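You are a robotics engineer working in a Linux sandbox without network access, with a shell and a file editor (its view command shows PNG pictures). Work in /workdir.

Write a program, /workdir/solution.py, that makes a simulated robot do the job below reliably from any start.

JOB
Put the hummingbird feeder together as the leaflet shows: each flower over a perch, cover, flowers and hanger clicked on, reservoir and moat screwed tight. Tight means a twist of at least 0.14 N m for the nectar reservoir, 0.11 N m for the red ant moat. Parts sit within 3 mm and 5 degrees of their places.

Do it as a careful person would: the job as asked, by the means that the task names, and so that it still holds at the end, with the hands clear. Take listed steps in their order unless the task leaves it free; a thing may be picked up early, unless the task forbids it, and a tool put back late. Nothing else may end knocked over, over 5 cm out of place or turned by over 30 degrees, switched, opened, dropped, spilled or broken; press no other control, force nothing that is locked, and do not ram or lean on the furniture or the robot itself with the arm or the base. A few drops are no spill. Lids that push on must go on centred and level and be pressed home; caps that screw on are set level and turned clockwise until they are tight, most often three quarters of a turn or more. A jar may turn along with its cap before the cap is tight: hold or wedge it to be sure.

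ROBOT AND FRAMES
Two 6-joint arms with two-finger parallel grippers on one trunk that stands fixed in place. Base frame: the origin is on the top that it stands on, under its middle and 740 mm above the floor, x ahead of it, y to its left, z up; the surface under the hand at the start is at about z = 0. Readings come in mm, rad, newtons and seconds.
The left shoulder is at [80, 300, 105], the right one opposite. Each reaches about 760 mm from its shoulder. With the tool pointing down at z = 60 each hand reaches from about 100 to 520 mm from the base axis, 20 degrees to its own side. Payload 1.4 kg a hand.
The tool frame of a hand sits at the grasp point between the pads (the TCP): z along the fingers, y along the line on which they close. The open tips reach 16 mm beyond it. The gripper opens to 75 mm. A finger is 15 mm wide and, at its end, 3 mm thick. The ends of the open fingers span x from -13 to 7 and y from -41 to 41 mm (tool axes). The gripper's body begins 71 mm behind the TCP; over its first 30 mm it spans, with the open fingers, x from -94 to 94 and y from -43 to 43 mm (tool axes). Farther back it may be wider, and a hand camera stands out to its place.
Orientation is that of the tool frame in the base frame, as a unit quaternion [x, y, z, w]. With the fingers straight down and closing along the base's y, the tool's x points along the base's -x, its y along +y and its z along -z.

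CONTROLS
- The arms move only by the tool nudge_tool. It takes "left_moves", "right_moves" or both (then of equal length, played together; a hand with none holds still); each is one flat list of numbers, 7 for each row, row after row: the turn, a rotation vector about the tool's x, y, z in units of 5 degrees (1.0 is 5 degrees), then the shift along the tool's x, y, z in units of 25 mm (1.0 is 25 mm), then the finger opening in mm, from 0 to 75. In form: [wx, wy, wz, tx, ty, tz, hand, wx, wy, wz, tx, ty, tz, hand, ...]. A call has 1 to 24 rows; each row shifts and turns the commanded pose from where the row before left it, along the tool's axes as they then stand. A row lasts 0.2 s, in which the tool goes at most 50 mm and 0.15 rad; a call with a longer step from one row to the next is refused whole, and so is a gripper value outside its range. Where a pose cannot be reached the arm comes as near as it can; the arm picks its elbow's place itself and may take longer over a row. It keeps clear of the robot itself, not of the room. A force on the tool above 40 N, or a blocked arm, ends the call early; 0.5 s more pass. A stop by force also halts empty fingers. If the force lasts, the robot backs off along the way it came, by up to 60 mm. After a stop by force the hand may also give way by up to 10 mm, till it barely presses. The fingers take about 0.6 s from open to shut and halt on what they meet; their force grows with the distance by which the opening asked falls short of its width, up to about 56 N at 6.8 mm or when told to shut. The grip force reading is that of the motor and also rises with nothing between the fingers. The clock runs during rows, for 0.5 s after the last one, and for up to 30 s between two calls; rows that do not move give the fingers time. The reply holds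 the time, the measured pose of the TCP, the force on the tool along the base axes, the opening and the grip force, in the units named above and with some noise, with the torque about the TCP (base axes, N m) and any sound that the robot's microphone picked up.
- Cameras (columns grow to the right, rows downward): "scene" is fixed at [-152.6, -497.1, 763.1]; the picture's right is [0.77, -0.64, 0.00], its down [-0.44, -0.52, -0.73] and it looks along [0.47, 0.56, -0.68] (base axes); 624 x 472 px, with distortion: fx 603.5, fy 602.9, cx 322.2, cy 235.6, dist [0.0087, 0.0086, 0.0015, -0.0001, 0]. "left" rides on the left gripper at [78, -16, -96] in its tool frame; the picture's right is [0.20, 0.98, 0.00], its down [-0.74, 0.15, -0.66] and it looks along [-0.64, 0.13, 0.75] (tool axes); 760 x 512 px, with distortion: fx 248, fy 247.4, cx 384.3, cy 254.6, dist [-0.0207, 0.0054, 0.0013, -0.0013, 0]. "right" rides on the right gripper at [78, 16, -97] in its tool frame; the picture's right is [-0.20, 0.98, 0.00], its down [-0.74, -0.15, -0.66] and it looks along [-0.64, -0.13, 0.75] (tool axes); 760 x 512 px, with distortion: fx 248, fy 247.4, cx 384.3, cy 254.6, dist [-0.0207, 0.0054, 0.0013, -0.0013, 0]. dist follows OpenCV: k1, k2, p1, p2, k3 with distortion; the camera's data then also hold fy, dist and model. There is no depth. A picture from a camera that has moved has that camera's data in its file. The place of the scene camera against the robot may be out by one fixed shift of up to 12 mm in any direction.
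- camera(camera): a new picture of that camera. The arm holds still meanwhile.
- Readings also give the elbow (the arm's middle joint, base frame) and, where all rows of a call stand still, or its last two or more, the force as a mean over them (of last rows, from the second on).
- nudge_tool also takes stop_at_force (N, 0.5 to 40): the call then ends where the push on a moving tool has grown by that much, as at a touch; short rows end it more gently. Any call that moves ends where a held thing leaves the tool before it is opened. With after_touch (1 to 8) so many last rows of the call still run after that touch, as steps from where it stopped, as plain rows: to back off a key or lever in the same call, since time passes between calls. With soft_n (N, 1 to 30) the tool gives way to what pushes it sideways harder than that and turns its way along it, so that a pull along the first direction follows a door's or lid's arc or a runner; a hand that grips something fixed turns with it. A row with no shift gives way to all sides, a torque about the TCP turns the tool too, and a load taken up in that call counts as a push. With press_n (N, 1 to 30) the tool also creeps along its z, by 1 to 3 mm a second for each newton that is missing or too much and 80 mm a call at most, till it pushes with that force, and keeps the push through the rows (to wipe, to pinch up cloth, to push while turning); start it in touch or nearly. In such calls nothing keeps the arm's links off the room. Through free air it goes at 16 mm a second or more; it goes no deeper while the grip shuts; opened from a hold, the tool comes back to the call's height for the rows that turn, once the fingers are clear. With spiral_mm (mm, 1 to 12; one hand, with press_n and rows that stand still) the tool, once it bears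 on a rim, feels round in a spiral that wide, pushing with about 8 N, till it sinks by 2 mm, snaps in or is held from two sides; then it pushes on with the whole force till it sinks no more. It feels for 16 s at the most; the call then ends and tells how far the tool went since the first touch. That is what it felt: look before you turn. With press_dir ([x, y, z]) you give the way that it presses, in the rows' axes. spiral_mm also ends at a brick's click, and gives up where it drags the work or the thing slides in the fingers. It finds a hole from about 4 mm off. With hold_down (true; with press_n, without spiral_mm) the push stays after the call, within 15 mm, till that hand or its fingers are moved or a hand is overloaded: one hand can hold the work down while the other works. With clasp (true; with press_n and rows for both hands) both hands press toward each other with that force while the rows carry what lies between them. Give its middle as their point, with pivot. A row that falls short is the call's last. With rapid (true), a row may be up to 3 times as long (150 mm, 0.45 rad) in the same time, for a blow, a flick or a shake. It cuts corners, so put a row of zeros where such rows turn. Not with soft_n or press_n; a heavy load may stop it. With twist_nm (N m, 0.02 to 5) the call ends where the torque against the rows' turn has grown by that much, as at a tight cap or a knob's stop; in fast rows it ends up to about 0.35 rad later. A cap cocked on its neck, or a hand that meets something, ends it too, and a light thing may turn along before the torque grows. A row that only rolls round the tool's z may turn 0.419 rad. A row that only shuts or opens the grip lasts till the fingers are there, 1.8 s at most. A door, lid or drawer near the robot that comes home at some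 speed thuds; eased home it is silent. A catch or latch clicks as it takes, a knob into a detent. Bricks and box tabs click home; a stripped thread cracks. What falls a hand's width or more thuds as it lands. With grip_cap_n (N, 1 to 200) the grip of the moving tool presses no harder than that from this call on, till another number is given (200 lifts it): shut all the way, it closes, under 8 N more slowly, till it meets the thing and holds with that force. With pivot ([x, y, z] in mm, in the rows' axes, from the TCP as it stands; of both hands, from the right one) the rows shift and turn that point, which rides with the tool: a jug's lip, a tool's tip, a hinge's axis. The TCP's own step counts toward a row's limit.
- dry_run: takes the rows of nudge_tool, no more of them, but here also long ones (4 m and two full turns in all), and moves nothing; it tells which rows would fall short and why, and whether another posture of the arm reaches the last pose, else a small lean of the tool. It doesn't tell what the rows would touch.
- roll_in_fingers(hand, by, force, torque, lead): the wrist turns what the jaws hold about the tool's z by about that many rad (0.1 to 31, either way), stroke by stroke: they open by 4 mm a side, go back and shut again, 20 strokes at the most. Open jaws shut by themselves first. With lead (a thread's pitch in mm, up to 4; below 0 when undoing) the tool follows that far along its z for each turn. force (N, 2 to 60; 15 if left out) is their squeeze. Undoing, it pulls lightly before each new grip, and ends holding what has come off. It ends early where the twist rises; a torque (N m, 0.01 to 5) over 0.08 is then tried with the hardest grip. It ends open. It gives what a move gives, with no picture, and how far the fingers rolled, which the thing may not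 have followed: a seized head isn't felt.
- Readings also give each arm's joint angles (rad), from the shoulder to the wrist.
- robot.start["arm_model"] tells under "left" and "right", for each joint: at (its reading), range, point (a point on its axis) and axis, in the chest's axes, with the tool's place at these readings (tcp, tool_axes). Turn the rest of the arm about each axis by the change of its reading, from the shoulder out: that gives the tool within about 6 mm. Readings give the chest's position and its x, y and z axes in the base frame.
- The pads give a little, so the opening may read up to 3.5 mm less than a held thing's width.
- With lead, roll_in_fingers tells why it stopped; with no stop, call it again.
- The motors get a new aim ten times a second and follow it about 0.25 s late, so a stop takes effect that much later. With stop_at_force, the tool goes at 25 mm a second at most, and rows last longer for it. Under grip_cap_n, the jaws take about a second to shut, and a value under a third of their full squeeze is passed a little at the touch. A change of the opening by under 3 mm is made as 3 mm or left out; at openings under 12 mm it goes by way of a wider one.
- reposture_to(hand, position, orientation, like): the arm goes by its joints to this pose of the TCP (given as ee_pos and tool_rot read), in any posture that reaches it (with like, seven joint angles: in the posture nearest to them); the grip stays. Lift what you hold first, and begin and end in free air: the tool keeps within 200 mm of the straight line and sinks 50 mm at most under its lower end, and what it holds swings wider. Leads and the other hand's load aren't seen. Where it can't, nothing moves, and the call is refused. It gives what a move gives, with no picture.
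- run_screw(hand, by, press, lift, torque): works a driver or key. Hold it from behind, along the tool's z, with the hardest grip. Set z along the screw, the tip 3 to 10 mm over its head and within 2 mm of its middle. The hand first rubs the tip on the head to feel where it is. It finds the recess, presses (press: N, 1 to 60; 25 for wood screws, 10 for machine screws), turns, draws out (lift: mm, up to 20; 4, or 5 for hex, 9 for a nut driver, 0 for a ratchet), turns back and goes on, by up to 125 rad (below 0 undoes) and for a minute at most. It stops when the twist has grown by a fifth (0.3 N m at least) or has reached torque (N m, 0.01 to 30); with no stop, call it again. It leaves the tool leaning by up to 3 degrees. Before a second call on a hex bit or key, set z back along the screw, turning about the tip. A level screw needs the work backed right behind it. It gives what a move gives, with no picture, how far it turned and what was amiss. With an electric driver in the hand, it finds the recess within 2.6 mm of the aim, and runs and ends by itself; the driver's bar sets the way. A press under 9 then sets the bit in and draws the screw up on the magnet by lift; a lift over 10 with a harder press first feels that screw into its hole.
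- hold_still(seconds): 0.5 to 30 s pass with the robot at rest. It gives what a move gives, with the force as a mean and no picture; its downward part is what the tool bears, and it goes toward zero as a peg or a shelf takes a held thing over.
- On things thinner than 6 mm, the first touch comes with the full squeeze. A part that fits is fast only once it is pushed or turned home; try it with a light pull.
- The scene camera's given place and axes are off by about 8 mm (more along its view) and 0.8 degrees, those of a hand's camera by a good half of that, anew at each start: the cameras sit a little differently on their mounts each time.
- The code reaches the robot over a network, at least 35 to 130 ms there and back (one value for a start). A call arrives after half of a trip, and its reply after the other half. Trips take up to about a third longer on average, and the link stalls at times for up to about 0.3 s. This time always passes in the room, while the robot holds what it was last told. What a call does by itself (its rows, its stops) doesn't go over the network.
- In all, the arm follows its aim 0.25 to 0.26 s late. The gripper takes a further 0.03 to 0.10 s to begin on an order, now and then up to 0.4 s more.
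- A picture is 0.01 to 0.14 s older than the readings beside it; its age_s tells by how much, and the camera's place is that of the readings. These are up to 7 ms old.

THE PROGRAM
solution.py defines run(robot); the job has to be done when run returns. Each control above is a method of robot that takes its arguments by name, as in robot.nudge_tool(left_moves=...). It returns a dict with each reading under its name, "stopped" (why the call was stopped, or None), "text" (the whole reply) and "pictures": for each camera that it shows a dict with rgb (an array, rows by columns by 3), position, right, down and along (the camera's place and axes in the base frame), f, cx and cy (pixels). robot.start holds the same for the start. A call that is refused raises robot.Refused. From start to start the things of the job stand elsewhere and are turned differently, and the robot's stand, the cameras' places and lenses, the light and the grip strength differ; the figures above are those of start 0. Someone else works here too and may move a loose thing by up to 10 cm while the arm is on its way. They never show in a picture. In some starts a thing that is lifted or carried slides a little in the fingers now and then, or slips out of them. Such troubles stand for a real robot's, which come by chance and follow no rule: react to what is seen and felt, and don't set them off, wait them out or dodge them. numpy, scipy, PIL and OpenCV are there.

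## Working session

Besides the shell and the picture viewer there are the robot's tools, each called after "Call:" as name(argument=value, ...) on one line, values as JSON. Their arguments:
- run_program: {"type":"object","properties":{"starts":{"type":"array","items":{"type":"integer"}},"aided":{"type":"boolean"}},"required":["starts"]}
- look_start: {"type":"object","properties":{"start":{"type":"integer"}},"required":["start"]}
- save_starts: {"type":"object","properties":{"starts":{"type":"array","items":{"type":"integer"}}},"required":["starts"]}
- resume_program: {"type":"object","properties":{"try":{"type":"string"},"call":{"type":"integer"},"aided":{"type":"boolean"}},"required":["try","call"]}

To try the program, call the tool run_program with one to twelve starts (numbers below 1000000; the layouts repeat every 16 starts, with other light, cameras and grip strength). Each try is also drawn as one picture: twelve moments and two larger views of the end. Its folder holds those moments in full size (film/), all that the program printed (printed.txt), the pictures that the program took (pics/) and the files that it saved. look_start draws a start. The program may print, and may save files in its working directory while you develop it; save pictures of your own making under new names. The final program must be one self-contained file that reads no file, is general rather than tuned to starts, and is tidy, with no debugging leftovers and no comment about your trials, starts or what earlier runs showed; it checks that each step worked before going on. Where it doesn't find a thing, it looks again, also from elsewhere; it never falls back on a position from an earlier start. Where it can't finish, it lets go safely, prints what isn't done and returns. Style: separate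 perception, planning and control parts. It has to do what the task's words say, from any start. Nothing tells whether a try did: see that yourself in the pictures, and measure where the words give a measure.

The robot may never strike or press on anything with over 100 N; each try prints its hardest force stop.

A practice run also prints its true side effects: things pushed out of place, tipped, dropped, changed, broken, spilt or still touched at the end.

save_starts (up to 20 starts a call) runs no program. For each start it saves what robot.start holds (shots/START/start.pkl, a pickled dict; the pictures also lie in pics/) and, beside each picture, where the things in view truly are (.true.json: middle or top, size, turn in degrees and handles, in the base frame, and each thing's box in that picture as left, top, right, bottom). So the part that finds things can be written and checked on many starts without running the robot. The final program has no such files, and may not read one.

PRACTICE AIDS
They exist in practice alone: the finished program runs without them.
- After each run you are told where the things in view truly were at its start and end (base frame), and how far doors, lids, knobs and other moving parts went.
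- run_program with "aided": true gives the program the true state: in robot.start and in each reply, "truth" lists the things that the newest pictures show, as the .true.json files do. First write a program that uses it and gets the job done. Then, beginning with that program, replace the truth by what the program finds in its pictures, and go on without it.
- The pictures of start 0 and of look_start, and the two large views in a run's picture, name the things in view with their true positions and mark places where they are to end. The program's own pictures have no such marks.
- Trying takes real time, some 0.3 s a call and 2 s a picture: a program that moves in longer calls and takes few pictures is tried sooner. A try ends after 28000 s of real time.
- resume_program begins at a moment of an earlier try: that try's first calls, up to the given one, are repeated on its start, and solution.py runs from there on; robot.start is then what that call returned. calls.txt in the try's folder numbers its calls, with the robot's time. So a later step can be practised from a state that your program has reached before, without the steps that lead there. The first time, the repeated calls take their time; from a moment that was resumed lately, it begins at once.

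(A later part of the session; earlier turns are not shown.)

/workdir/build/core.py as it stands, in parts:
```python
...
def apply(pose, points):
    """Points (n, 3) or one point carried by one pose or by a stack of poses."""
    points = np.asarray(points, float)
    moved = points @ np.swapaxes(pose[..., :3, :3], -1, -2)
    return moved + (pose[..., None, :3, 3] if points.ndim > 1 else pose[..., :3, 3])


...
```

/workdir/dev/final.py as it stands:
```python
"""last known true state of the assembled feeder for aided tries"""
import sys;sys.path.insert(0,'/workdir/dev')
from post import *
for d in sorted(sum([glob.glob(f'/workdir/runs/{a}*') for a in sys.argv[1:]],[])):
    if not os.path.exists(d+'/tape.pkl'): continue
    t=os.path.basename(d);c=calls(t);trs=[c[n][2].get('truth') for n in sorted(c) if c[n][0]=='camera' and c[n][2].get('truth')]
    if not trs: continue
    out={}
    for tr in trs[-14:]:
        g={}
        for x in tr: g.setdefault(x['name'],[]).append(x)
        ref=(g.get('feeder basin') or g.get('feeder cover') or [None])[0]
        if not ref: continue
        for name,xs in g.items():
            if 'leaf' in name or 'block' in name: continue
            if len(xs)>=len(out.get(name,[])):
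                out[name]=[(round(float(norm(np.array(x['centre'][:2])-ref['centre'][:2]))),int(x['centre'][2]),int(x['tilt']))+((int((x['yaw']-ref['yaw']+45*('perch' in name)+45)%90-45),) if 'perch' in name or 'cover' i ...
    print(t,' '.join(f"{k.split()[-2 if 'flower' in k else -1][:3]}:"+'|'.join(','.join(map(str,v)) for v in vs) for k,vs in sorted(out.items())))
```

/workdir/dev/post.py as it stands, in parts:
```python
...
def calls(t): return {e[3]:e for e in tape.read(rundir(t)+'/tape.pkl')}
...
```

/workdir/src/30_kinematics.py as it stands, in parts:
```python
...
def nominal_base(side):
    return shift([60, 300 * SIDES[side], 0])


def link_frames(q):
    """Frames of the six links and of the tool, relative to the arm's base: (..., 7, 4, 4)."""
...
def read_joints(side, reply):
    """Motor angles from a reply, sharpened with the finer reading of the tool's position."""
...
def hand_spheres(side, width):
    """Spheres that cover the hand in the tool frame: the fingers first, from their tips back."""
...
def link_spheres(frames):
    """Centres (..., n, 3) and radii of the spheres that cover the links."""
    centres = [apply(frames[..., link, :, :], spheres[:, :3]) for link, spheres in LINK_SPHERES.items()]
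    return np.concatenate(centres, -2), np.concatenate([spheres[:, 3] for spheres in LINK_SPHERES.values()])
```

Call:
run_program(starts=[114,115,116,117,118,119,120,121,123,124,126,128], aided=true)

```text
start 114: the program ran to its end; ended at 1670 s after 776 calls; force stops 0; side effects: none; picture: runs/083_start114/film.png
truly, at the start (base frame, mm): feeder basin middle [314.0, -204.0, 13.0], turned -180.0 degrees; white baffle ring middle [157.0, -186.0, 9.0], turned -79.0 degrees; green perch middle [139.0, 99.0, 10.0], turned -38.0 degrees; green perch middle [451.0, 212.0, 10.0], turned 80.0 degrees; green perch middle [81.0, -445.0, 10.0], turned 22.0 degrees; green perch middle [541.0, -446.0, 10.0], turned -80.0 degrees; feeder cover middle [406.0, 51.0, 15.0], turned -97.0 degrees; yellow flower port middle [159.0, -83.0, 11.0], turned -35.0 degrees; yellow flower port middle [274.0, -363.0, 11.0], turned 137.0 degrees; yellow flower port middle [253.0, -100.0, 11.0], turned -9.0 degrees; yellow flower port middle [176.0, -308.0, 11.0], turned -62.0 degrees; nectar reservoir middle [327.0, -576.0, 29.0], turned -34.0 degrees; red ant moat middle [449.0, -163.0, 20.0], turned 38.0 degrees; hanger middle [329.0, -76.0, 8.0], turned 2.0 degrees; drying block middle [410.0, -350.0, 13.0], turned -90.0 degrees; leaflet middle [614.0, -180.0, 133.0], turned -90.0 degrees
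truly, at the end (base frame, mm): feeder basin middle [303.0, 83.0, 13.0], turned 48.0 degrees; white baffle ring middle [304.0, 83.0, 13.0], turned -33.0 degrees; green perch middle [309.0, -14.0, 14.0], turned -87.0 degrees; green perch middle [298.0, 181.0, 14.0], turned 93.0 degrees; green perch middle [206.0, 78.0, 14.0], turned -177.0 degrees; green perch middle [401.0, 89.0, 14.0], turned 3.0 degrees; feeder cover middle [303.0, 83.0, 34.0], turned -42.0 degrees; yellow flower port middle [301.0, 132.0, 41.0], turned -122.0 degrees; yellow flower port middle [306.0, 34.0, 41.0], turned -47.0 degrees; yellow flower port middle [254.0, 81.0, 42.0], turned -174.0 degrees; yellow flower port middle [352.0, 86.0, 41.0], turned 166.0 degrees; nectar reservoir middle [303.0, 83.0, 107.0], turned 57.0 degrees; hanger middle [303.0, 83.0, 229.0], turned 126.0 degrees; drying block middle [410.0, -350.0, 13.0], turned -90.0 degrees; leaflet middle [614.0, -180.0, 133.0], turned -90.0 degrees
[349] the flower slipped out of the fingers. [774] The feeder is put together. 
calls 776 pics 161 clock 1670 real 1660 cpu 236

start 115: the program ran to its end; ended at 1503 s after 688 calls; force stops 0; side effects: none; picture: runs/083_start115/film.png
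truly, at the start (base frame, mm): feeder basin middle [263.0, -73.0, 13.0], turned 61.0 degrees; white baffle ring middle [501.0, -208.0, 9.0], turned 172.0 degrees; green perch middle [224.0, 364.0, 10.0], turned 14.0 degrees; green perch middle [179.0, 188.0, 10.0], turned 50.0 degrees; green perch middle [401.0, -391.0, 10.0], turned 128.0 degrees; green perch middle [309.0, -529.0, 10.0], turned 42.0 degrees; feeder cover middle [407.0, 154.0, 15.0], turned 107.0 degrees; yellow flower port middle [255.0, -304.0, 11.0], turned 51.0 degrees; yellow flower port middle [177.0, -404.0, 11.0], turned 18.0 degrees; yellow flower port middle [314.0, -251.0, 11.0], turned 108.0 degrees; yellow flower port middle [481.0, -19.0, 11.0], turned -14.0 degrees; nectar reservoir middle [489.0, -365.0, 29.0], turned 84.0 degrees; red ant moat middle [623.0, -413.0, 20.0], turned 161.0 degrees; hanger middle [460.0, -89.0, 8.0], turned 117.0 degrees; drying block middle [460.0, -300.0, 13.0], turned -90.0 degrees; leaflet middle [664.0, -130.0, 133.0], turned -90.0 degrees
truly, at the end (base frame, mm): feeder basin middle [267.0, -8.0, 13.0], turned 126.0 degrees; green perch middle [283.0, 89.0, 14.0], turned 81.0 degrees; green perch middle [251.0, -104.0, 14.0], turned -99.0 degrees; green perch middle [363.0, -24.0, 14.0], turned -9.0 degrees; green perch middle [170.0, 8.0, 14.0], turned 171.0 degrees; feeder cover middle [267.0, -8.0, 34.0], turned -55.0 degrees; yellow flower port middle [315.0, -16.0, 41.0], turned 106.0 degrees; yellow flower port middle [259.0, -56.0, 41.0], turned -172.0 degrees; yellow flower port middle [219.0, 0.0, 41.0], turned 99.0 degrees; yellow flower port middle [275.0, 40.0, 41.0], turned -124.0 degrees; nectar reservoir middle [267.0,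 -8.0, 107.0], turned 29.0 degrees; red ant moat middle [267.0, -8.0, 189.0], turned 143.0 degrees; hanger middle [267.0, -8.0, 229.0], turned -162.0 degrees; drying block middle [460.0, -300.0, 13.0], turned -90.0 degrees; leaflet middle [664.0, -130.0, 133.0], turned -90.0 degrees
[686] The feeder is put together. 
calls 688 pics 138 clock 1503 real 1540 cpu 197

start 116: the program ran to its end; ended at 1622 s after 738 calls; force stops 0; side effects: none; picture: runs/083_start116/film.png
truly, at the start (base frame, mm): feeder basin middle [422.0, 68.0, 13.0], turned 2.0 degrees; white baffle ring middle [205.0, 199.0, 9.0], turned 176.0 degrees; green perch middle [248.0, 330.0, 10.0], turned -98.0 degrees; green perch middle [287.0, 492.0, 10.0], turned 3.0 degrees; green perch middle [432.0, -394.0, 10.0], turned -50.0 degrees; green perch middle [332.0, -291.0, 10.0], turned 117.0 degrees; feeder cover middle [588.0, 364.0, 15.0], turned -161.0 degrees; yellow flower port middle [443.0, -237.0, 11.0], turned -141.0 degrees; yellow flower port middle [477.0, -54.0, 11.0], turned -85.0 degrees; yellow flower port middle [139.0, -88.0, 11.0], turned -62.0 degrees; yellow flower port middle [323.0, -113.0, 11.0], turned 134.0 degrees; nectar reservoir middle [234.0, 2.0, 29.0], turned 16.0 degrees; red ant moat middle [357.0, -216.0, 20.0], turned -20.0 degrees; hanger middle [281.0, 121.0, 8.0], turned -105.0 degrees; drying block middle [460.0, -150.0, 13.0], turned -90.0 degrees; leaflet middle [660.0, 25.0, 133.0], turned -91.0 degrees
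truly, at the end (base frame, mm): feeder basin middle [259.0, 2.0, 13.0], turned -67.0 degrees; green perch middle [168.0, 38.0, 14.0], turned 158.0 degrees; green perch middle [350.0, -33.0, 14.0], turned -22.0 degrees; green perch middle [295.0, 93.0, 14.0], turned 68.0 degrees; feeder cover middle [259.0, 2.0, 34.0], turned 114.0 degrees; yellow flower port middle [241.0, -44.0, 41.0], turned -7.0 degrees; yellow flower port middle [277.0, 48.0, 41.0], turned -105.0 degrees; yellow flower port middle [305.0, -16.0, 41.0], turned 67.0 degrees; yellow flower port middle [213.0, 20.0, 41.0], turned 39.0 degrees; nectar reservoir middle [259.0, 2.0, 107.0], turned 3.0 degrees; red ant moat middle [259.0, 2.0, 189.0], turned 35.0 degrees; hanger middle [259.0, 2.0, 229.0], turned 87.0 degrees; drying block middle [460.0, -150.0, 13.0], turned -90.0 degrees
[657] the right arm fell short. [666] the fingers don't get round the hanger. [717] the hanger lies otherwise than was thought. [736] The feeder is put together. 
calls 738 pics 145 clock 1622 real 1693 cpu 244

start 117: the program ran to its end; ended at 1462 s after 663 calls; force stops 0; side effects: none; picture: runs/083_start117/film.png
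truly, at the start (base frame, mm): feeder basin middle [332.0, -14.0, 13.0], turned -94.0 degrees; white baffle ring middle [307.0, 214.0, 9.0], turned 155.0 degrees; green perch middle [495.0, 65.0, 10.0], turned 79.0 degrees; green perch middle [344.0, 437.0, 10.0], turned -78.0 degrees; green perch middle [142.0, -243.0, 10.0], turned -77.0 degrees; green perch middle [259.0, -201.0, 10.0], turned 31.0 degrees; feeder cover middle [497.0, 467.0, 15.0], turned -127.0 degrees; yellow flower port middle [387.0, -356.0, 11.0], turned 127.0 degrees; yellow flower port middle [276.0, -307.0, 11.0], turned -122.0 degrees; yellow flower port middle [497.0, -362.0, 11.0], turned 151.0 degrees; nectar reservoir middle [452.0, -119.0, 28.0], turned -85.0 degrees; red ant moat middle [584.0, -359.0, 20.0], turned -84.0 degrees; hanger middle [128.0, -62.0, 8.0], turned -92.0 degrees; drying block middle [460.0, -200.0, 13.0], turned -90.0 degrees; leaflet middle [662.0, -18.0, 133.0], turned -91.0 degrees
truly, at the end (base frame, mm): feeder basin middle [317.0, 21.0, 13.0], turned 159.0 degrees; green perch middle [358.0, -68.0, 14.0], turned -66.0 degrees; green perch middle [276.0, 109.0, 14.0], turned 114.0 degrees; green perch middle [228.0, -20.0, 14.0], turned -156.0 degrees; green perch middle [406.0, 61.0, 14.0], turned 24.0 degrees; feeder cover middle [317.0, 21.0, 34.0], turned 68.0 degrees; yellow flower port middle [362.0, 40.0, 41.0], turned 145.0 degrees; yellow flower port middle [272.0, 1.0, 41.0], turned 24.0 degrees; yellow flower port middle [298.0, 66.0, 42.0], turned 92.0 degrees; yellow flower port middle [336.0, -25.0, 41.0], turned 64.0 degrees; nectar reservoir middle [317.0, 21.0, 107.0], turned 119.0 degrees; red ant moat middle [317.0, 21.0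, 189.0], turned -5.0 degrees; hanger middle [317.0, 21.0, 229.0], turned -18.0 degrees; drying block middle [460.0, -200.0, 13.0], turned -90.0 degrees
[660] The feeder is put together. 
calls 663 pics 127 clock 1462 real 1486 cpu 192

start 118: the program ran to its end; ended at 1594 s after 718 calls; force stops 0; side effects: none; picture: runs/083_start118/film.png
truly, at the start (base frame, mm): feeder basin middle [350.0, -30.0, 13.0], turned -90.0 degrees; white baffle ring middle [174.0, 327.0, 9.0], turned -5.0 degrees; green perch middle [324.0, 451.0, 10.0], turned -96.0 degrees; green perch middle [545.0, 325.0, 10.0], turned -169.0 degrees; green perch middle [565.0, -212.0, 10.0], turned -178.0 degrees; green perch middle [283.0, -320.0, 10.0], turned 60.0 degrees; feeder cover middle [425.0, 208.0, 15.0], turned -88.0 degrees; yellow flower port middle [169.0, -71.0, 11.0], turned -65.0 degrees; yellow flower port middle [237.0, -409.0, 11.0], turned -22.0 degrees; yellow flower port middle [238.0, -224.0, 11.0], turned 162.0 degrees; yellow flower port middle [249.0, 130.0, 11.0], turned 70.0 degrees; nectar reservoir middle [596.0, -333.0, 29.0], turned -177.0 degrees; red ant moat middle [686.0, -269.0, 20.0], turned 22.0 degrees; hanger middle [334.0, 98.0, 8.0], turned 89.0 degrees; drying block middle [460.0, -200.0, 13.0], turned -90.0 degrees; leaflet middle [660.0, 49.0, 133.0], turned -88.0 degrees
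truly, at the end (base frame, mm): feeder basin middle [316.0, -8.0, 13.0], turned 36.0 degrees; green perch middle [219.0, 7.0, 14.0], turned 171.0 degrees; green perch middle [412.0, -23.0, 14.0], turned -9.0 degrees; green perch middle [301.0, -105.0, 14.0], turned -99.0 degrees; feeder cover middle [316.0, -8.0, 34.0], turned 36.0 degrees; yellow flower port middle [364.0, -16.0, 41.0], turned -121.0 degrees; yellow flower port middle [308.0, -57.0, 41.0], turned -130.0 degrees; yellow flower port middle [267.0, 0.0, 41.0], turned 122.0 degrees; nectar reservoir middle [316.0, -8.0, 107.0], turned -63.0 degrees; red ant moat middle [316.0, -8.0, 189.0], turned -78.0 degrees; hanger middle [316.0, -8.0, 229.0], turned -4.0 degrees; drying block middle [460.0, -200.0, 13.0], turned -90.0 degrees
[223] the perch lies otherwise than was thought. [716] The feeder is put together. 
calls 718 pics 135 clock 1594 real 1620 cpu 193

start 119: the program ran to its end; ended at 1546 s after 699 calls; force stops 0; side effects: none; picture: runs/083_start119/film.png
truly, at the start (base frame, mm): feeder basin middle [275.0, 17.0, 13.0], turned -167.0 degrees; white baffle ring middle [102.0, 109.0, 9.0], turned -64.0 degrees; green perch middle [552.0, 349.0, 10.0], turned -131.0 degrees; green perch middle [210.0, -396.0, 10.0], turned -130.0 degrees; green perch middle [418.0, -94.0, 10.0], turned -76.0 degrees; feeder cover middle [442.0, 209.0, 15.0], turned -95.0 degrees; yellow flower port middle [516.0, -287.0, 11.0], turned -113.0 degrees; yellow flower port middle [208.0, -148.0, 11.0], turned -103.0 degrees; yellow flower port middle [516.0, -345.0, 11.0], turned -176.0 degrees; yellow flower port middle [295.0, -169.0, 11.0], turned -116.0 degrees; nectar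 reservoir middle [358.0, -300.0, 29.0], turned 66.0 degrees; red ant moat middle [363.0, -175.0, 20.0], turned -46.0 degrees; hanger middle [460.0, 16.0, 8.0], turned -152.0 degrees; drying block middle [460.0, -200.0, 13.0], turned -90.0 degrees; leaflet middle [653.0, -64.0, 133.0], turned -90.0 degrees
truly, at the end (base frame, mm): feeder basin middle [292.0, 5.0, 13.0], turned 81.0 degrees; white baffle ring middle [292.0, 4.0, 13.0], turned 169.0 degrees; green perch middle [235.0, 84.0, 14.0], turned 126.0 degrees; green perch middle [349.0, -74.0, 14.0], turned -54.0 degrees; green perch middle [371.0, 62.0, 14.0], turned 36.0 degrees; green perch middle [213.0, -52.0, 14.0], turned -144.0 degrees; feeder cover middle [292.0, 5.0, 34.0], turned -9.0 degrees; yellow flower port middle [320.0, -35.0, 41.0], turned -159.0 degrees; yellow flower port middle [332.0, 34.0, 41.0], turned -8.0 degrees; yellow flower port middle [263.0, 45.0, 41.0], turned 161.0 degrees; yellow flower port middle [252.0, -24.0, 42.0], turned -66.0 degrees; nectar reservoir middle [292.0, 5.0, 107.0], turned 75.0 degrees; red ant moat middle [292.0, 5.0, 189.0], turned 14.0 degrees; hanger middle [292.0, 5.0, 229.0], turned -156.0 degrees; drying block middle [460.0, -200.0, 13.0], turned -90.0 degrees
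[697] The feeder is put together. 
calls 699 pics 133 clock 1546 real 1682 cpu 236

start 120: the program ran to its end; ended at 1576 s after 732 calls; force stops 0; side effects: none; picture: runs/083_start120/film.png
truly, at the start (base frame, mm): feeder basin middle [261.0, 261.0, 13.0], turned -114.0 degrees; white baffle ring middle [382.0, 425.0, 9.0], turned 151.0 degrees; green perch middle [536.0, 602.0, 10.0], turned 76.0 degrees; green perch middle [422.0, 607.0, 10.0], turned 164.0 degrees; green perch middle [273.0, -1.0, 10.0], turned -37.0 degrees; green perch middle [403.0, 291.0, 10.0], turned 40.0 degrees; feeder cover middle [124.0, 636.0, 15.0], turned 14.0 degrees; yellow flower port middle [375.0, -170.0, 11.0], turned 170.0 degrees; yellow flower port middle [236.0, 130.0, 11.0], turned -98.0 degrees; yellow flower port middle [183.0, -93.0, 11.0], turned -161.0 degrees; yellow flower port middle [529.0, 4.0, 11.0], turned 170.0 degrees; nectar reservoir middle [389.0, 70.0, 29.0], turned 168.0 degrees; red ant moat middle [608.0, 7.0, 20.0], turned -57.0 degrees; hanger middle [486.0, 296.0, 8.0], turned 125.0 degrees; drying block middle [478.0, 126.0, 13.0], turned -80.0 degrees; leaflet middle [664.0, 270.0, 133.0], turned -90.0 degrees
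truly, at the end (base frame, mm): feeder basin middle [303.0, 2.0, 13.0], turned -174.0 degrees; green perch middle [365.0, 79.0, 14.0], turned 51.0 degrees; green perch middle [242.0, -74.0, 14.0], turned -129.0 degrees; green perch middle [380.0, -59.0, 14.0], turned -39.0 degrees; green perch middle [227.0, 64.0, 14.0], turned 141.0 degrees; feeder cover middle [303.0, 2.0, 34.0], turned -173.0 degrees; yellow flower port middle [273.0, -36.0, 41.0], turned 46.0 degrees; yellow flower port middle [342.0, -28.0, 41.0], turned -61.0 degrees; yellow flower port middle [265.0, 33.0, 41.0], turned 139.0 degrees; yellow flower port middle [334.0, 41.0, 42.0], turned 63.0 degrees; nectar reservoir middle [303.0, 2.0, 107.0], turned 91.0 degrees; red ant moat middle [303.0, 2.0, 189.0], turned -139.0 degrees; hanger middle [303.0, 2.0, 229.0], turned 90.0 degrees; drying block middle [478.0, 126.0, 13.0], turned -80.0 degrees; leaflet middle [664.0, 270.0, 133.0], turned -90.0 degrees
[229] the perch lies otherwise than was thought. [730] The feeder is put together. 
calls 732 pics 140 clock 1576 real 1619 cpu 196

start 121: the program ran to its end; ended at 1602 s after 732 calls; force stops 0; side effects: none; picture: runs/083_start121/film.png
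truly, at the start (base frame, mm): feeder basin middle [350.0, 70.0, 13.0], turned -90.0 degrees; white baffle ring middle [348.0, 521.0, 9.0], turned 178.0 degrees; green perch middle [177.0, 113.0, 10.0], turned -166.0 degrees; green perch middle [496.0, 301.0, 10.0], turned -30.0 degrees; green perch middle [107.0, -53.0, 10.0], turned 43.0 degrees; green perch middle [379.0, -227.0, 10.0], turned -69.0 degrees; feeder cover middle [236.0, 318.0, 15.0], turned 58.0 degrees; yellow flower port middle [278.0, -163.0, 11.0], turned -86.0 degrees; yellow flower port middle [453.0, 176.0, 11.0], turned 81.0 degrees; yellow flower port middle [514.0, 107.0, 11.0], turned -37.0 degrees; yellow flower port middle [203.0, -1.0, 11.0], turned -108.0 degrees; nectar reservoir middle [321.0, -82.0, 29.0], turned 82.0 degrees; red ant moat middle [541.0, -280.0, 20.0], turned 37.0 degrees; hanger middle [620.0, 431.0, 8.0], turned 54.0 degrees; drying block middle [439.0, -98.0, 13.0], turned -87.0 degrees; leaflet middle [664.0, 70.0, 133.0], turned -90.0 degrees
truly, at the end (base frame, mm): feeder basin middle [308.0, 83.0, 13.0], turned 137.0 degrees; green perch middle [405.0, 88.0, 14.0], turned 2.0 degrees; green perch middle [312.0, -14.0, 14.0], turned -88.0 degrees; green perch middle [210.0, 79.0, 14.0], turned -178.0 degrees; green perch middle [303.0, 181.0, 14.0], turned 92.0 degrees; feeder cover middle [308.0, 83.0, 34.0], turned -43.0 degrees; yellow flower port middle [306.0, 132.0, 41.0], turned -81.0 degrees; yellow flower port middle [259.0, 82.0, 42.0], turned -85.0 degrees; yellow flower port middle [357.0, 85.0, 42.0], turned 120.0 degrees; yellow flower port middle [310.0, 34.0, 41.0], turned -151.0 degrees; nectar reservoir middle [308.0, 83.0, 107.0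], turned 57.0 degrees; red ant moat middle [308.0, 83.0, 189.0], turned 36.0 degrees; hanger middle [308.0, 83.0, 229.0], turned 91.0 degrees; drying block middle [439.0, -98.0, 13.0], turned -87.0 degrees
[731] The feeder is put together. 
calls 732 pics 157 clock 1602 real 1665 cpu 253

start 123: the program ran to its end; ended at 1585 s after 745 calls; force stops 0; side effects: none; picture: runs/083_start123/film.png
truly, at the start (base frame, mm): feeder basin middle [369.0, 10.0, 13.0], turned -28.0 degrees; white baffle ring middle [136.0, -48.0, 9.0], turned -1.0 degrees; green perch middle [292.0, -274.0, 10.0], turned -11.0 degrees; green perch middle [195.0, 101.0, 10.0], turned 140.0 degrees; green perch middle [651.0, -447.0, 10.0], turned -18.0 degrees; green perch middle [397.0, -372.0, 10.0], turned -35.0 degrees; feeder cover middle [310.0, 235.0, 15.0], turned -127.0 degrees; yellow flower port middle [238.0, -95.0, 11.0], turned 41.0 degrees; yellow flower port middle [400.0, -250.0, 11.0], turned -39.0 degrees; yellow flower port middle [760.0, -203.0, 11.0], turned -137.0 degrees; yellow flower port middle [558.0, -518.0, 11.0], turned -69.0 degrees; nectar reservoir middle [541.0, -329.0, 29.0], turned -169.0 degrees; red ant moat middle [731.0, -283.0, 20.0], turned 36.0 degrees; hanger middle [416.0, -154.0, 8.0], turned -40.0 degrees; drying block middle [608.0, -170.0, 13.0], turned -45.0 degrees; leaflet middle [631.0, 87.0, 133.0], turned -46.0 degrees
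truly, at the end (base frame, mm): feeder basin middle [305.0, 56.0, 13.0], turned -103.0 degrees; green perch middle [222.0, 3.0, 14.0], turned -148.0 degrees; green perch middle [387.0, 108.0, 14.0], turned 32.0 degrees; green perch middle [252.0, 138.0, 14.0], turned 122.0 degrees; green perch middle [356.0, -27.0, 14.0], turned -58.0 degrees; feeder cover middle [305.0, 56.0, 34.0], turned -13.0 degrees; yellow flower port middle [278.0, 97.0, 41.0], turned 52.0 degrees; yellow flower port middle [263.0, 29.0, 41.0], turned -29.0 degrees; yellow flower port middle [331.0, 14.0, 42.0], turned -68.0 degrees; yellow flower port middle [346.0, 82.0, 41.0], turned 51.0 degrees; nectar reservoir middle [305.0, 56.0, 107.0], turned 70.0 degrees; red ant moat middle [305.0, 56.0, 189.0], turned 43.0 degrees; hanger middle [305.0, 55.0, 229.0], turned 93.0 degrees; drying block middle [608.0, -170.0, 13.0], turned -45.0 degrees; leaflet middle [631.0, 87.0, 133.0], turned -46.0 degrees
[744] The feeder is put together. 
calls 745 pics 148 clock 1585 real 1684 cpu 224

start 124: the program ran to its end; ended at 1541 s after 695 calls; force stops 0; side effects: none; picture: runs/083_start124/film.png
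truly, at the start (base frame, mm): feeder basin middle [425.0, -122.0, 13.0], turned -86.0 degrees; white baffle ring middle [173.0, 80.0, 9.0], turned -18.0 degrees; green perch middle [182.0, -45.0, 10.0], turned 74.0 degrees; green perch middle [225.0, 292.0, 10.0], turned -60.0 degrees; green perch middle [142.0, -346.0, 10.0], turned -75.0 degrees; green perch middle [342.0, -545.0, 10.0], turned 38.0 degrees; feeder cover middle [403.0, 150.0, 15.0], turned -58.0 degrees; yellow flower port middle [299.0, -223.0, 11.0], turned -8.0 degrees; yellow flower port middle [272.0, -332.0, 11.0], turned -93.0 degrees; yellow flower port middle [241.0, -255.0, 11.0], turned -164.0 degrees; yellow flower port middle [208.0, -360.0, 11.0], turned -136.0 degrees; nectar reservoir middle [415.0, -357.0, 29.0], turned -115.0 degrees; red ant moat middle [601.0, -412.0, 20.0], turned 47.0 degrees; hanger middle [244.0, -150.0, 8.0], turned 7.0 degrees; drying block middle [394.0, -274.0, 13.0], turned -116.0 degrees; leaflet middle [664.0, -130.0, 133.0], turned -90.0 degrees
truly, at the end (base frame, mm): feeder basin middle [308.0, -9.0, 13.0], turned -148.0 degrees; green perch middle [286.0, -104.0, 14.0], turned -103.0 degrees; green perch middle [403.0, -31.0, 14.0], turned -13.0 degrees; green perch middle [212.0, 13.0, 14.0], turned 167.0 degrees; green perch middle [329.0, 86.0, 14.0], turned 77.0 degrees; feeder cover middle [308.0, -9.0, 34.0], turned -148.0 degrees; yellow flower port middle [296.0, -56.0, 41.0], turned -93.0 degrees; yellow flower port middle [260.0, 2.0, 41.0], turned -127.0 degrees; yellow flower port middle [319.0, 39.0, 41.0], turned 109.0 degrees; yellow flower port middle [355.0, -20.0, 41.0], turned 100.0 degrees; nectar reservoir middle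 [308.0, -9.0, 107.0], turned -121.0 degrees; red ant moat middle [308.0, -9.0, 189.0], turned 51.0 degrees; hanger middle [307.0, -9.0, 229.0], turned -14.0 degrees; drying block middle [394.0, -274.0, 13.0], turned -116.0 degrees; leaflet middle [664.0, -130.0, 133.0], turned -90.0 degrees
[33] the basin slipped out of the fingers. [616] the right arm fell short. [622] the right arm fell short. [693] The feeder is put together. 
calls 695 pics 135 clock 1541 real 1618 cpu 229

start 126: the program ran to its end; ended at 1773 s after 808 calls; force stops 0; side effects: none; picture: runs/083_start126/film.png
truly, at the start (base frame, mm): feeder basin middle [376.0, -42.0, 13.0], turned -1.0 degrees; white baffle ring middle [260.0, -197.0, 9.0], turned 39.0 degrees; green perch middle [-29.0, 109.0, 10.0], turned 82.0 degrees; green perch middle [47.0, -90.0, 10.0], turned 147.0 degrees; green perch middle [494.0, -397.0, 10.0], turned 95.0 degrees; green perch middle [314.0, -360.0, 10.0], turned 16.0 degrees; feeder cover middle [189.0, 161.0, 15.0], turned 88.0 degrees; yellow flower port middle [613.0, -383.0, 11.0], turned 22.0 degrees; yellow flower port middle [702.0, -351.0, 11.0], turned 72.0 degrees; yellow flower port middle [350.0, -235.0, 11.0], turned -177.0 degrees; yellow flower port middle [667.0, -245.0, 11.0], turned -138.0 degrees; nectar reservoir middle [368.0, -428.0, 29.0], turned 63.0 degrees; red ant moat middle [729.0, -177.0, 20.0], turned 24.0 degrees; hanger middle [198.0, -109.0, 8.0], turned -123.0 degrees; drying block middle [537.0, -170.0, 13.0], turned -45.0 degrees; leaflet middle [561.0, 95.0, 133.0], turned -45.0 degrees
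truly, at the end (base frame, mm): feeder basin middle [274.0, -3.0, 13.0], turned 76.0 degrees; white baffle ring middle [274.0, -2.0, 13.0], turned 55.0 degrees; green perch middle [223.0, 81.0, 14.0], turned 121.0 degrees; green perch middle [324.0, -86.0, 14.0], turned -59.0 degrees; green perch middle [190.0, -53.0, 14.0], turned -149.0 degrees; green perch middle [357.0, 48.0, 14.0], turned 31.0 degrees; feeder cover middle [274.0, -3.0, 34.0], turned -104.0 degrees; yellow flower port middle [231.0, -28.0, 41.0], turned -155.0 degrees; yellow flower port middle [299.0, -45.0, 41.0], turned 74.0 degrees; yellow flower port middle [249.0, 40.0, 41.0], turned 22.0 degrees; yellow flower port middle [316.0, 22.0, 42.0], turned -29.0 degrees; nectar reservoir middle [274.0, -3.0, 107.0], turned 54.0 degrees; red ant moat middle [274.0, -3.0, 189.0], turned -91.0 degrees; hanger middle [274.0, -3.0, 229.0], turned 69.0 degrees; drying block middle [537.0, -170.0, 13.0], turned -45.0 degrees; leaflet middle [561.0, 95.0, 133.0], turned -45.0 degrees
[806] The feeder is put together. 
calls 808 pics 163 clock 1773 real 1811 cpu 263

start 128: the program ran to its end; ended at 1458 s after 684 calls; force stops 0; side effects: none; picture: runs/083_start128/film.png
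truly, at the start (base frame, mm): feeder basin middle [250.0, 21.0, 13.0], turned -64.0 degrees; white baffle ring middle [422.0, 457.0, 9.0], turned -120.0 degrees; green perch middle [169.0, 316.0, 10.0], turned 160.0 degrees; green perch middle [328.0, 389.0, 10.0], turned 97.0 degrees; green perch middle [349.0, -336.0, 10.0], turned 141.0 degrees; green perch middle [431.0, 35.0, 10.0], turned -166.0 degrees; feeder cover middle [364.0, 266.0, 15.0], turned -87.0 degrees; yellow flower port middle [219.0, 187.0, 11.0], turned -86.0 degrees; yellow flower port middle [216.0, -201.0, 11.0], turned -122.0 degrees; yellow flower port middle [419.0, 105.0, 11.0], turned -137.0 degrees; yellow flower port middle [360.0, -244.0, 11.0], turned -26.0 degrees; nectar reservoir middle [155.0, -69.0, 29.0], turned -58.0 degrees; red ant moat middle [445.0, -286.0, 20.0], turned -120.0 degrees; hanger middle [447.0, -42.0, 8.0], turned 2.0 degrees; drying block middle [410.0, -150.0, 13.0], turned -90.0 degrees; leaflet middle [614.0, 20.0, 133.0], turned -90.0 degrees
truly, at the end (base frame, mm): feeder basin middle [228.0, 22.0, 13.0], turned 31.0 degrees; white baffle ring middle [228.0, 22.0, 13.0], turned 124.0 degrees; green perch middle [204.0, -73.0, 14.0], turned -104.0 degrees; green perch middle [133.0, 46.0, 14.0], turned 166.0 degrees; green perch middle [322.0, -2.0, 14.0], turned -14.0 degrees; green perch middle [252.0, 116.0, 14.0], turned 76.0 degrees; feeder cover middle [228.0, 22.0, 34.0], turned 120.0 degrees; yellow flower port middle [180.0, 34.0, 41.0], turned 72.0 degrees; yellow flower port middle [215.0, -26.0, 42.0], turned 141.0 degrees; yellow flower port middle [275.0, 9.0, 41.0], turned -32.0 degrees; yellow flower port middle [240.0,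 69.0, 41.0], turned -98.0 degrees; nectar reservoir middle [228.0, 22.0, 107.0], turned 69.0 degrees; red ant moat middle [228.0, 22.0, 189.0], turned 101.0 degrees; hanger middle [228.0, 22.0, 229.0], turned -138.0 degrees; drying block middle [410.0, -150.0, 13.0], turned -90.0 degrees
[680] The feeder is put together. 
calls 684 pics 133 clock 1458 real 1547 cpu 214
```

```bash
cd /workdir; cp build/core.py dev/versions/083_core.py; python3 dev/final.py 083 | cut -c1-200; awk '$1>=648 && $1<=668' runs/083_start116/log.txt | cut -c1-170; echo; awk '$1>=610 && $1<=626' runs/083_start124/log.txt | cut -c1-170
```

```text
083_start114 bas:0,13,0 cov:0,34,0,0 per:97,14,3,0|98,14,3,0|97,14,3,0|98,14,3,0 han:0,229,0 res:0,107,0 moa:0,189,0 rin:1,13,0 flo:49,41,0|49,41,0|49,42,0|49,41,1
083_start115 bas:0,13,0 cov:0,34,0,-1 per:98,14,3,0|97,14,3,0|97,14,3,0|98,14,3,0 han:0,229,0 res:0,107,0 moa:0,189,0 rin:0,13,0 flo:49,41,0|49,41,0|49,41,0|49,41,0
083_start116 bas:0,13,0 cov:0,34,0,1 per:98,14,3,0|97,14,3,0|98,14,3,0|97,14,3,0 han:0,229,0 res:0,107,0 moa:0,189,0 rin:0,13,0 flo:49,41,0|49,41,0|49,41,0|49,41,0
083_start117 bas:0,13,0 cov:0,34,0,-1 per:98,14,3,0|97,14,3,0|98,14,3,0|98,14,3,0 han:0,229,0 res:0,107,0 moa:0,189,0 rin:1,13,0 flo:49,41,0|49,41,0|49,42,0|50,41,0
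083_start118 bas:0,13,0 cov:0,34,0,0 per:98,14,3,0|97,14,3,0|98,14,3,0|97,14,3,0 han:0,229,0 res:0,107,0 moa:0,189,0 rin:1,13,0 flo:49,41,0|49,41,0|50,41,0|50,41,0
083_start119 bas:0,13,0 cov:0,34,0,0 per:97,14,3,0|97,14,3,0|97,14,3,0|97,14,3,0 han:0,229,0 res:0,107,0 moa:0,189,0 rin:1,13,0 flo:49,41,0|49,41,0|49,41,0|49,42,0
083_start120 bas:0,13,0 cov:0,34,0,1 per:99,14,3,0|97,14,3,0|98,14,3,0|98,14,3,0 han:0,229,0 res:0,107,0 moa:0,189,0 rin:0,13,0 flo:48,41,0|49,41,0|49,41,0|50,42,0
083_start121 bas:0,13,0 cov:0,34,0,0 per:97,14,3,0|97,14,3,0|98,14,3,0|98,14,3,0 han:0,229,0 res:0,107,0 moa:0,189,0 rin:1,13,0 flo:49,41,0|49,42,0|49,42,0|49,41,0
083_start123 bas:0,13,0 cov:0,34,0,0 per:98,14,3,0|97,14,3,0|98,14,3,0|97,14,3,0 han:1,229,0 res:0,107,0 moa:0,189,0 rin:1,13,0 flo:49,41,0|50,41,0|49,42,1|49,41,0
083_start124 bas:0,13,0 cov:0,34,0,0 per:98,14,3,0|98,14,3,0|98,14,3,0|97,14,3,0 han:1,229,0 res:0,107,0 moa:0,189,0 rin:0,13,0 flo:49,41,0|49,41,0|49,41,0|48,41,0
083_start126 bas:0,13,0 cov:0,34,0,0 per:98,14,3,0|97,14,3,0|98,14,3,0|97,14,3,0 han:0,229,0 res:0,107,0 moa:0,189,0 rin:1,13,0 flo:50,41,0|49,41,0|50,41,0|49,42,0
083_start128 bas:0,13,0 cov:0,34,0,-1 per:98,14,3,0|98,14,3,0|97,14,3,0|97,14,3,0 han:0,229,0 res:0,107,0 moa:0,189,0 rin:0,13,0 flo:49,41,0|50,42,0|49,41,0|49,41,0
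 648   1401    . r 7r F[-0.1  1.  -2.9] Tz0.06 w48.9 z198.2
 648   1401  let_go(75)
 649   1402     . r 3r F[1.4 2.2 0.2] Tz0.03 w75.1 z197.9
 650   1405     . r 8r F[-2.5 -2.6 -1.3] Tz0.00 w75.1 z242.7
 651   1405   LOOK right 0.9s lea floF resF han6 covF moaF~[ 1.  0.3 -0.3] floF perF!
 651   1405  look_at_part(moat@[256.  -2. 189.])
 652   1409      . r 11r F[-2.9 -2.2 -2.3] Tz0.02 w75.1 z214.5
 652   1409   travel() -> True 0.1s
 653   1409   LOOK right 0.7s lea floF resF han6 covF moaF~[ 0.7 -0.1 0. ] floF dry7 floF perF perF
 653   1409 == CK a moat
 653   1409 examine(moat moat@[256.  -2. 190.]) -> True 0.0s
 653   1409 == CK a moat
 653   1409 == CK a hanger
 653   1409 pick() -> [right tilt29 at[141. 111.  22.] c2.8 b[] gNone] 1.0s
 653   1409 take(hanger@[132. 119.   9.] [right tilt29 at[141. 111.  22.] c2.8 b[] gNone])
 653   1409  approach(hanger@[132. 119.   9.] [right tilt29 at[141. 111.  22.] c2.8 b[] gNone])
 654   1416      . r 16r F[ 0.3 -3.2 -3. ] Tz0.00 w35.1 z283.8
 655   1419      . r 15r F[1.  0.2 1. ] Tz-0.06 w35.1 z64.4
 655   1419   travel() -> True 0.9s
 656   1419   LOOK right 0.3s han6 covF perF perF
 657   1421     . r 7r F[-0.6 -2.7  6.3] Tz0.19 w34.8 z41.7
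 657   1421   SETBACK the right arm fell short
 657   1421 PRINT Trying again: the right arm fell short.
 657   1421 == CK a hanger
 657   1421 pick() -> [right tilt29 at[141. 111.  22.] c4.3 b[] gNone] 1.2s
 657   1421 take(hanger@[132. 119.   9.] [right tilt29 at[141. 111.  22.] c4.3 b[] gNone])
 657   1421  approach(hanger@[132. 119.   9.] [right tilt29 at[141. 111.  22.] c4.3 b[] gNone])
 658   1430      . r 22r F[-0.5  1.1  0.6] Tz-0.05 w35.1 z230.5
 659   1435      . r 22r F[ 2.7 -0.4  1.6] Tz0.04 w35.1 z190.0
 659   1435   travel() -> True 2.7s
 660   1442      . r 21r F[-1.9 -3.2 -2.8] Tz0.00 w35.1 z221.8
 661   1447      . r 21r F[0.5 0.  1. ] Tz0.01 w35.1 z63.5
 661   1447   travel() -> True 2.6s
 662   1447   LOOK right 0.3s han6 covF perF perF
 663   1449     . r 7r F[-1.6 -3.5  8.4] Tz0.38 w34.8 z40.5
 664   1450     . r 6r F[-0.4 -0.8  6.7] Tz0.31 w35.1 z40.3
 665   1452     . r 6r F[-0.4 -2.6  7.9] Tz0.29 w35.1 z39.9
 666   1454    . r 8r F[ 0.2 -1.3 -1.1] Tz0.01 w35.1 z94.8
 666   1454  SETBACK the fingers don't get round the hanger
 666   1454 PRINT Trying again: the fingers don't get round the hanger.
 666   1454 == CK a hanger
 666   1454 pick() -> [right tilt3 at[144. 112.  25.] c5.1 b[] gNone] 1.2s
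 666   1454 take(hanger@[132. 119.   9.] [right tilt3 at[144. 112.  25.] c5.1 b[] gNone])
 666   1454  approach(hanger@[132. 119.   9.] [right tilt3 at[144. 112.  25.] c5.1 b[] gNone])
 667   1459      . r 13r F[ 0.3 -4.3 -0.6] Tz0.00 w35.1 z71.9
 667   1459   travel() -> True 0.2s
 668   1459   LOOK right 0.2s han6 perF

 610   1322   LOOK right 1.1s floF! covF lea han8 perF! moaF~[ 0.9 0.4 -0.1]
 610   1322  look_at_part(moat@[313. -14. 189.])
 611   1327      . r 14r F[0.8 1.4 1.6] Tz0.03 w74.9 z246.2
 611   1327   travel() -> True 0.0s
 612   1327   LOOK right 0.3s resF lea moaF~[ 1.  0.1 -0.4]
 612   1327 == CK a moat
 612   1327 examine(moat moat@[313. -15. 189.]) -> True 0.0s
 612   1327 == CK a moat
 612   1327 == CK a hanger
 612   1327 pick() -> [right tilt29 at[179. 113.  22.] c2.8 b[] gNone] 1.1s
 612   1327 take(hanger@[170. 122.   9.] [right tilt29 at[179. 113.  22.] c2.8 b[] gNone])
 612   1327  approach(hanger@[170. 122.   9.] [right tilt29 at[179. 113.  22.] c2.8 b[] gNone])
 613   1332      . r 16r F[ 0.3 -1.2  0.2] Tz0.00 w34.3 z141.2
 614   1336      . r 15r F[ 0.3 -4.  -1.3] Tz-0.03 w34.3 z66.0
 614   1336   travel() -> True 0.0s
 615   1336   LOOK right 0.4s han8 perF
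 616   1338     . r 7r F[ 0.1 -0.3  0.4] Tz-0.02 w34.3 z44.2
 616   1338   SETBACK the right arm fell short
 616   1338 PRINT Trying again: the right arm fell short.
 616   1338 == CK a hanger
 616   1338 pick() -> [right tilt29 at[179. 114.  22.] c4.2 b[] gNone] 1.0s
 616   1338 take(hanger@[170. 122.   9.] [right tilt29 at[179. 114.  22.] c4.2 b[] gNone])
 616   1338  approach(hanger@[170. 122.   9.] [right tilt29 at[179. 114.  22.] c4.2 b[] gNone])
 617   1346      . r 20r F[-0.1  0.7  0.8] Tz0.02 w34.3 z168.2
 618   1350      . r 19r F[ 0.1  0.2 -0.2] Tz-0.01 w34.3 z183.9
 618   1350   travel() -> True 2.4s
 619   1357      . r 20r F[0.1 0.2 1.8] Tz0.00 w34.3 z251.5
 620   1362      . r 19r F[0.7 0.  0.3] Tz0.00 w34.3 z66.4
 620   1362   travel() -> True 2.3s
 621   1362   LOOK right 0.2s perF han7 perF
 622   1363     . r 7r F[-1.1 -0.8  1.2] Tz-0.01 w34.3 z44.5
 622   1363   SETBACK the right arm fell short
 622   1363 PRINT Trying again: the right arm fell short.
 622   1363 == CK a hanger
 622   1363 pick() -> [right tilt15 at[184. 114.  25.] c5.2 b[] gNone] 1.5s
 622   1363 take(hanger@[169. 122.   9.] [right tilt15 at[184. 114.  25.] c5.2 b[] gNone])
 622   1363  approach(hanger@[169. 122.   9.] [right tilt15 at[184. 114.  25.] c5.2 b[] gNone])
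 623   1372      . r 21r F[ 0.2  0.9 -1.8] Tz0.05 w34.3 z252.8
 624   1377      . r 22r F[1.8 0.3 1.2] Tz0.06 w34.3 z188.4
 624   1377   travel() -> True 2.4s
 625   1383      . r 18r F[-0.9 -1.8 -1.1] Tz-0.03 w34.3 z240.2
 626   1388      . r 18r F[-0.7 -0.6  0.6] Tz-0.02 w34.3 z67.8
 626   1388   travel() -> True 2.3s
```

```bash
cd /workdir && dev/pp <<'E'
np.set_printoptions(precision=1,suppress=True)
for t,a,b in (('083_start116',653,659),('083_start124',612,624)):
  c=calls(t)
  for n in range(a,b):
    name,kw,d=c[n][:3]
    if name!='nudge_tool': print(n,name);continue
    s='left' if 'left_moves' in kw else 'right'
    print(n,s,len(kw[s+'_moves'])//7,{k:v for k,v in kw.items() if 'moves' not in k},np.round(read_joints(s,d)/DEG,1),np.round(d[s+'_ee_pos']),d['clock'])
    x=[l for l in d['text'].split('\n') if not any(l.startswith(x) for x in ('left_','right_','chest','clock')) and 'allow a turn' not in l]
    if x: print('    ',x)
E
```

```text
653 camera
654 right 16 {} [ 75.8  17.9  50.1  82.6  11.  -37.1] [211.  63. 284.] 1415.6
655 right 15 {} [ 94.4  38.8  73.7  66.8  26.7 -48.7] [132. 115.  64.] 1419.2
656 camera
657 right 7 {'soft_n': 30} [ 94.8  40.1  76.9  61.9  27.3 -48.6] [131. 118.  42.] 1421.0
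     ["right hand out of reach, approached as far as the arm can: row 4 (row 4: the arm would meet the robot's body; short by 7.0 mm and 0.0 rad)"]
658 right 22 {} [88.1 17.8 58.5 86.3  2.3 -0.9] [ 79.  54. 230.] 1430.1
612 camera
613 right 16 {} [ 78.8  23.2  79.6  52.7  25.9 -29. ] [233. 104. 141.] 1332.3
614 right 15 {} [ 90.5  39.5  73.9  65.1  29.4 -61.9] [172. 122.  66.] 1335.9
615 camera
616 right 7 {'soft_n': 30} [ 90.2  40.7  76.9  59.8  29.3 -62.2] [174. 126.  44.] 1337.5
     ["right hand out of reach, approached as far as the arm can: row 3 (row 3: the arm would meet the robot's body; short by 2.0 mm and 0.0 rad)"]
617 right 20 {} [ 62.4   5.2  91.9  74.8  18.8 -24.8] [256. -79. 168.] 1345.8
618 right 19 {} [ -0.3 -17.5 105.1  77.   -0.2  -1.7] [ 264. -302.  184.] 1350.2
619 right 20 {} [ 57.1  30.   40.5  85.5  17.8 -33.3] [351.  14. 252.] 1357.0
620 right 19 {} [ 90.1  39.3  74.1  64.8  29.3 -62.5] [174. 122.  66.] 1361.5
621 camera
622 right 7 {'soft_n': 30} [ 90.3  40.4  77.3  59.5  29.3 -62.4] [173. 126.  44.] 1363.0
     ["right hand out of reach, approached as far as the arm can: row 3 (row 3: the arm would meet the robot's body; short by 2.0 mm and 0.0 rad)"]
623 right 21 {} [ 80.7  20.3  52.4  81.5  11.1 -15.2] [166.  80. 253.] 1371.8
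```

```bash
cd /workdir && cat dev/contact.py | head -40; dev/pp <<'E'
np.set_printoptions(precision=1,suppress=True)
c=calls('083_start116')
for n in range(661,672):
    name,kw,d=c[n][:3]
    if name!='nudge_tool': print(n,name);continue
    s='left' if 'left_moves' in kw else 'right'
    print(n,s,len(kw[s+'_moves'])//7,{k:v for k,v in kw.items() if 'moves' not in k},np.round(read_joints(s,d)/DEG,1),np.round(d[s+'_ee_pos']),d[s+'_wrist_force'],d[s+'_wrist_torque'])
    x=[l for l in d['text'].split('\n') if not any(l.startswith(x) for x in ('left_','right_','chest','clock')) and 'allow a turn' not in l]
    if x: print('    ',x)
for t,n in (('083_start116',663),('083_start116',657),('083_start124',616),('083_start124',622)):
    c=calls(t);d=c[n][2];q=read_joints('right',d)
    fr=nominal_base('right')@link_frames(q);L,r=link_spheres(fr);H=hand_spheres('right',35)
    C=np.r_[L,apply(fr[6],H[:,:3])];R=np.r_[r,H[:,3]]
    g=cdist(C,POLE_SPHERES[:,:3])-R[:,None]-POLE_SPHERES[:,3]
    idx=np.argsort(g.min(1))[:5]
    print(t,n,[(i,i>=len(L),C[i].round(),R[i],g[i].argmin(),round(g[i].min(),1)) for i in idx])
    print(fr[:,:3,3].round())
E
```

```text
import sys,glob,cv2,numpy as np,os,re
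run,a,b=sys.argv[1],int(sys.argv[2]),int(sys.argv[3]);cols=int(sys.argv[4]) if len(sys.argv)>4 else 4
fs=[f for f in sorted(glob.glob(f'/workdir/runs/{run}/pics/*.png')) if a<=int(os.path.basename(f).split('_')[0])<=b]
W=1800//cols;H=W*512//760
ims=[]
for f in fs:
    im=cv2.resize(cv2.imread(f),(W,H),interpolation=cv2.INTER_AREA);cv2.putText(im,os.path.basename(f)[:-4],(4,16),0,.55,(0,255,255),2);ims.append(im)
while len(ims)%cols: ims.append(np.zeros_like(ims[0]))
cv2.imwrite('/tmp/sheet.png',np.vstack([np.hstack(ims[i:i+cols]) for i in range(0,len(ims),cols)]));print(len(fs))
661 right 21 {} [ 95.   38.5  74.6  66.5  26.9 -49. ] [129. 113.  64.] [0.5, 0.0, 1.0] [-0.03, 0.02, 0.01]
662 camera
663 right 7 {'soft_n': 30} [ 94.7  40.   77.4  61.7  26.9 -48.8] [131. 116.  40.] [-1.6, -3.5, 8.4] [0.55, 0.5, 0.38]
     ["right hand out of reach, approached as far as the arm can: row 4 (row 4: the arm would meet the robot's body; short by 7.0 mm and 0.0 rad)"]
664 right 6 {'soft_n': 30} [ 94.8  40.   77.2  61.4  26.6 -48.4] [130. 118.  40.] [-0.4, -0.8, 6.7] [0.48, 0.53, 0.31]
     ["right hand out of reach, approached as far as the arm can: row 4 (row 4: the arm would meet the robot's body; short by 2.0 mm and 0.0 rad)"]
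665 right 6 {'soft_n': 30} [ 94.8  39.9  77.4  60.9  26.7 -48.2] [129. 119.  40.] [-0.4, -2.6, 7.9] [0.62, 0.68, 0.29]
666 right 8 {'soft_n': 30} [ 97.5  38.2  67.5  73.1  26.6 -45.3] [108. 118.  95.] [0.2, -1.3, -1.1] [0.01, -0.02, 0.01]
667 right 13 {} [ 83.1  36.1  68.2  71.7  -4.8 -60.7] [135. 117.  72.] [0.3, -4.3, -0.6] [-0.02, -0.02, 0.0]
668 camera
669 right 7 {'soft_n': 30} [ 83.1  37.4  75.9  62.9  -5.8 -61.2] [132. 119.  29.] [-0.8, -1.8, -0.3] [-0.03, -0.03, -0.05]
670 right 3 {'soft_n': 30} [ 83.   37.3  75.6  63.   -5.2 -61.4] [135. 120.  31.] [1.0, -0.8, -1.7] [0.03, 0.01, -0.04]
671 right 3 {'soft_n': 30} [ 83.2  37.   76.   62.9  -5.3 -61.4] [134. 119.  31.] [0.0, 3.8, 0.5] [-0.02, 0.04, -0.02]
083_start116 663 [(np.int64(17), np.False_, array([ 33.,  27., 303.]), np.float64(35.0), np.int64(7), np.float64(52.3)), (np.int64(16), np.False_, array([ 35.,   0., 317.]), np.float64(35.0), np.int64(7), np.float64(56.1)), (np.int64(18), np.False_, array([ 31.,  54., 289.]), np.float64(35.0), np.int64(7), np.float64(56.3)), (np.int64(13), np.False_, array([ 38., -35., 335.]), np.float64(46.0), np.int64(8), np.float64(58.2)), (np.int64(19), np.False_, array([ 29.,  80., 276.]), np.float64(35.0), np.int64(6), np.float64(65.4))]
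[[  60. -300.  105.]
 [  58. -280.  105.]
 [  44. -111.  307.]
 [  24.  133.  248.]
 [  24.  134.  174.]
 [  24.  134.  174.]
 [ 131.  116.   40.]]
083_start116 657 [(np.int64(17), np.False_, array([ 33.,  28., 303.]), np.float64(35.0), np.int64(7), np.float64(52.0)), (np.int64(16), np.False_, array([ 35.,   1., 317.]), np.float64(35.0), np.int64(7), np.float64(55.7)), (np.int64(18), np.False_, array([ 30.,  54., 290.]), np.float64(35.0), np.int64(7), np.float64(56.2)), (np.int64(13), np.False_, array([ 38., -35., 335.]), np.float64(46.0), np.int64(8), np.float64(57.7)), (np.int64(19), np.False_, array([ 28.,  81., 276.]), np.float64(35.0), np.int64(6), np.float64(65.6))]
[[  60. -300.  105.]
 [  58. -280.  105.]
 [  44. -111.  307.]
 [  24.  134.  249.]
 [  23.  135.  175.]
 [  23.  135.  175.]
 [ 131.  118.   42.]]
083_start124 616 [(np.int64(13), np.False_, array([ 59., -31., 333.]), np.float64(46.0), np.int64(8), np.float64(76.5)), (np.int64(17), np.False_, array([ 59.,  31., 301.]), np.float64(35.0), np.int64(7), np.float64(76.5)), (np.int64(16), np.False_, array([ 59.,   4., 314.]), np.float64(35.0), np.int64(7), np.float64(77.2)), (np.int64(18), np.False_, array([ 59.,  57., 287.]), np.float64(35.0), np.int64(6), np.float64(80.7)), (np.int64(12), np.False_, array([ 59., -76., 323.]), np.float64(46.0), np.int64(7), np.float64(88.5))]
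[[  60. -300.  105.]
 [  60. -280.  105.]
 [  59. -108.  305.]
 [  58.  137.  245.]
 [  58.  140.  171.]
 [  58.  140.  171.]
 [ 174.  126.   44.]]
083_start124 622 [(np.int64(17), np.False_, array([ 58.,  30., 301.]), np.float64(35.0), np.int64(7), np.float64(76.0)), (np.int64(13), np.False_, array([ 59., -32., 334.]), np.float64(46.0), np.int64(8), np.float64(76.5)), (np.int64(16), np.False_, array([ 58.,   3., 315.]), np.float64(35.0), np.int64(7), np.float64(76.9)), (np.int64(18), np.False_, array([ 58.,  56., 287.]), np.float64(35.0), np.int64(6), np.float64(80.1)), (np.int64(19), np.False_, array([ 58.,  83., 273.]), np.float64(35.0), np.int64(6), np.float64(88.2))]
[[  60. -300.  105.]
 [  60. -280.  105.]
 [  59. -109.  306.]
 [  58.  136.  245.]
 [  58.  140.  171.]
 [  58.  140.  171.]
 [ 173.  126.   45.]]
```

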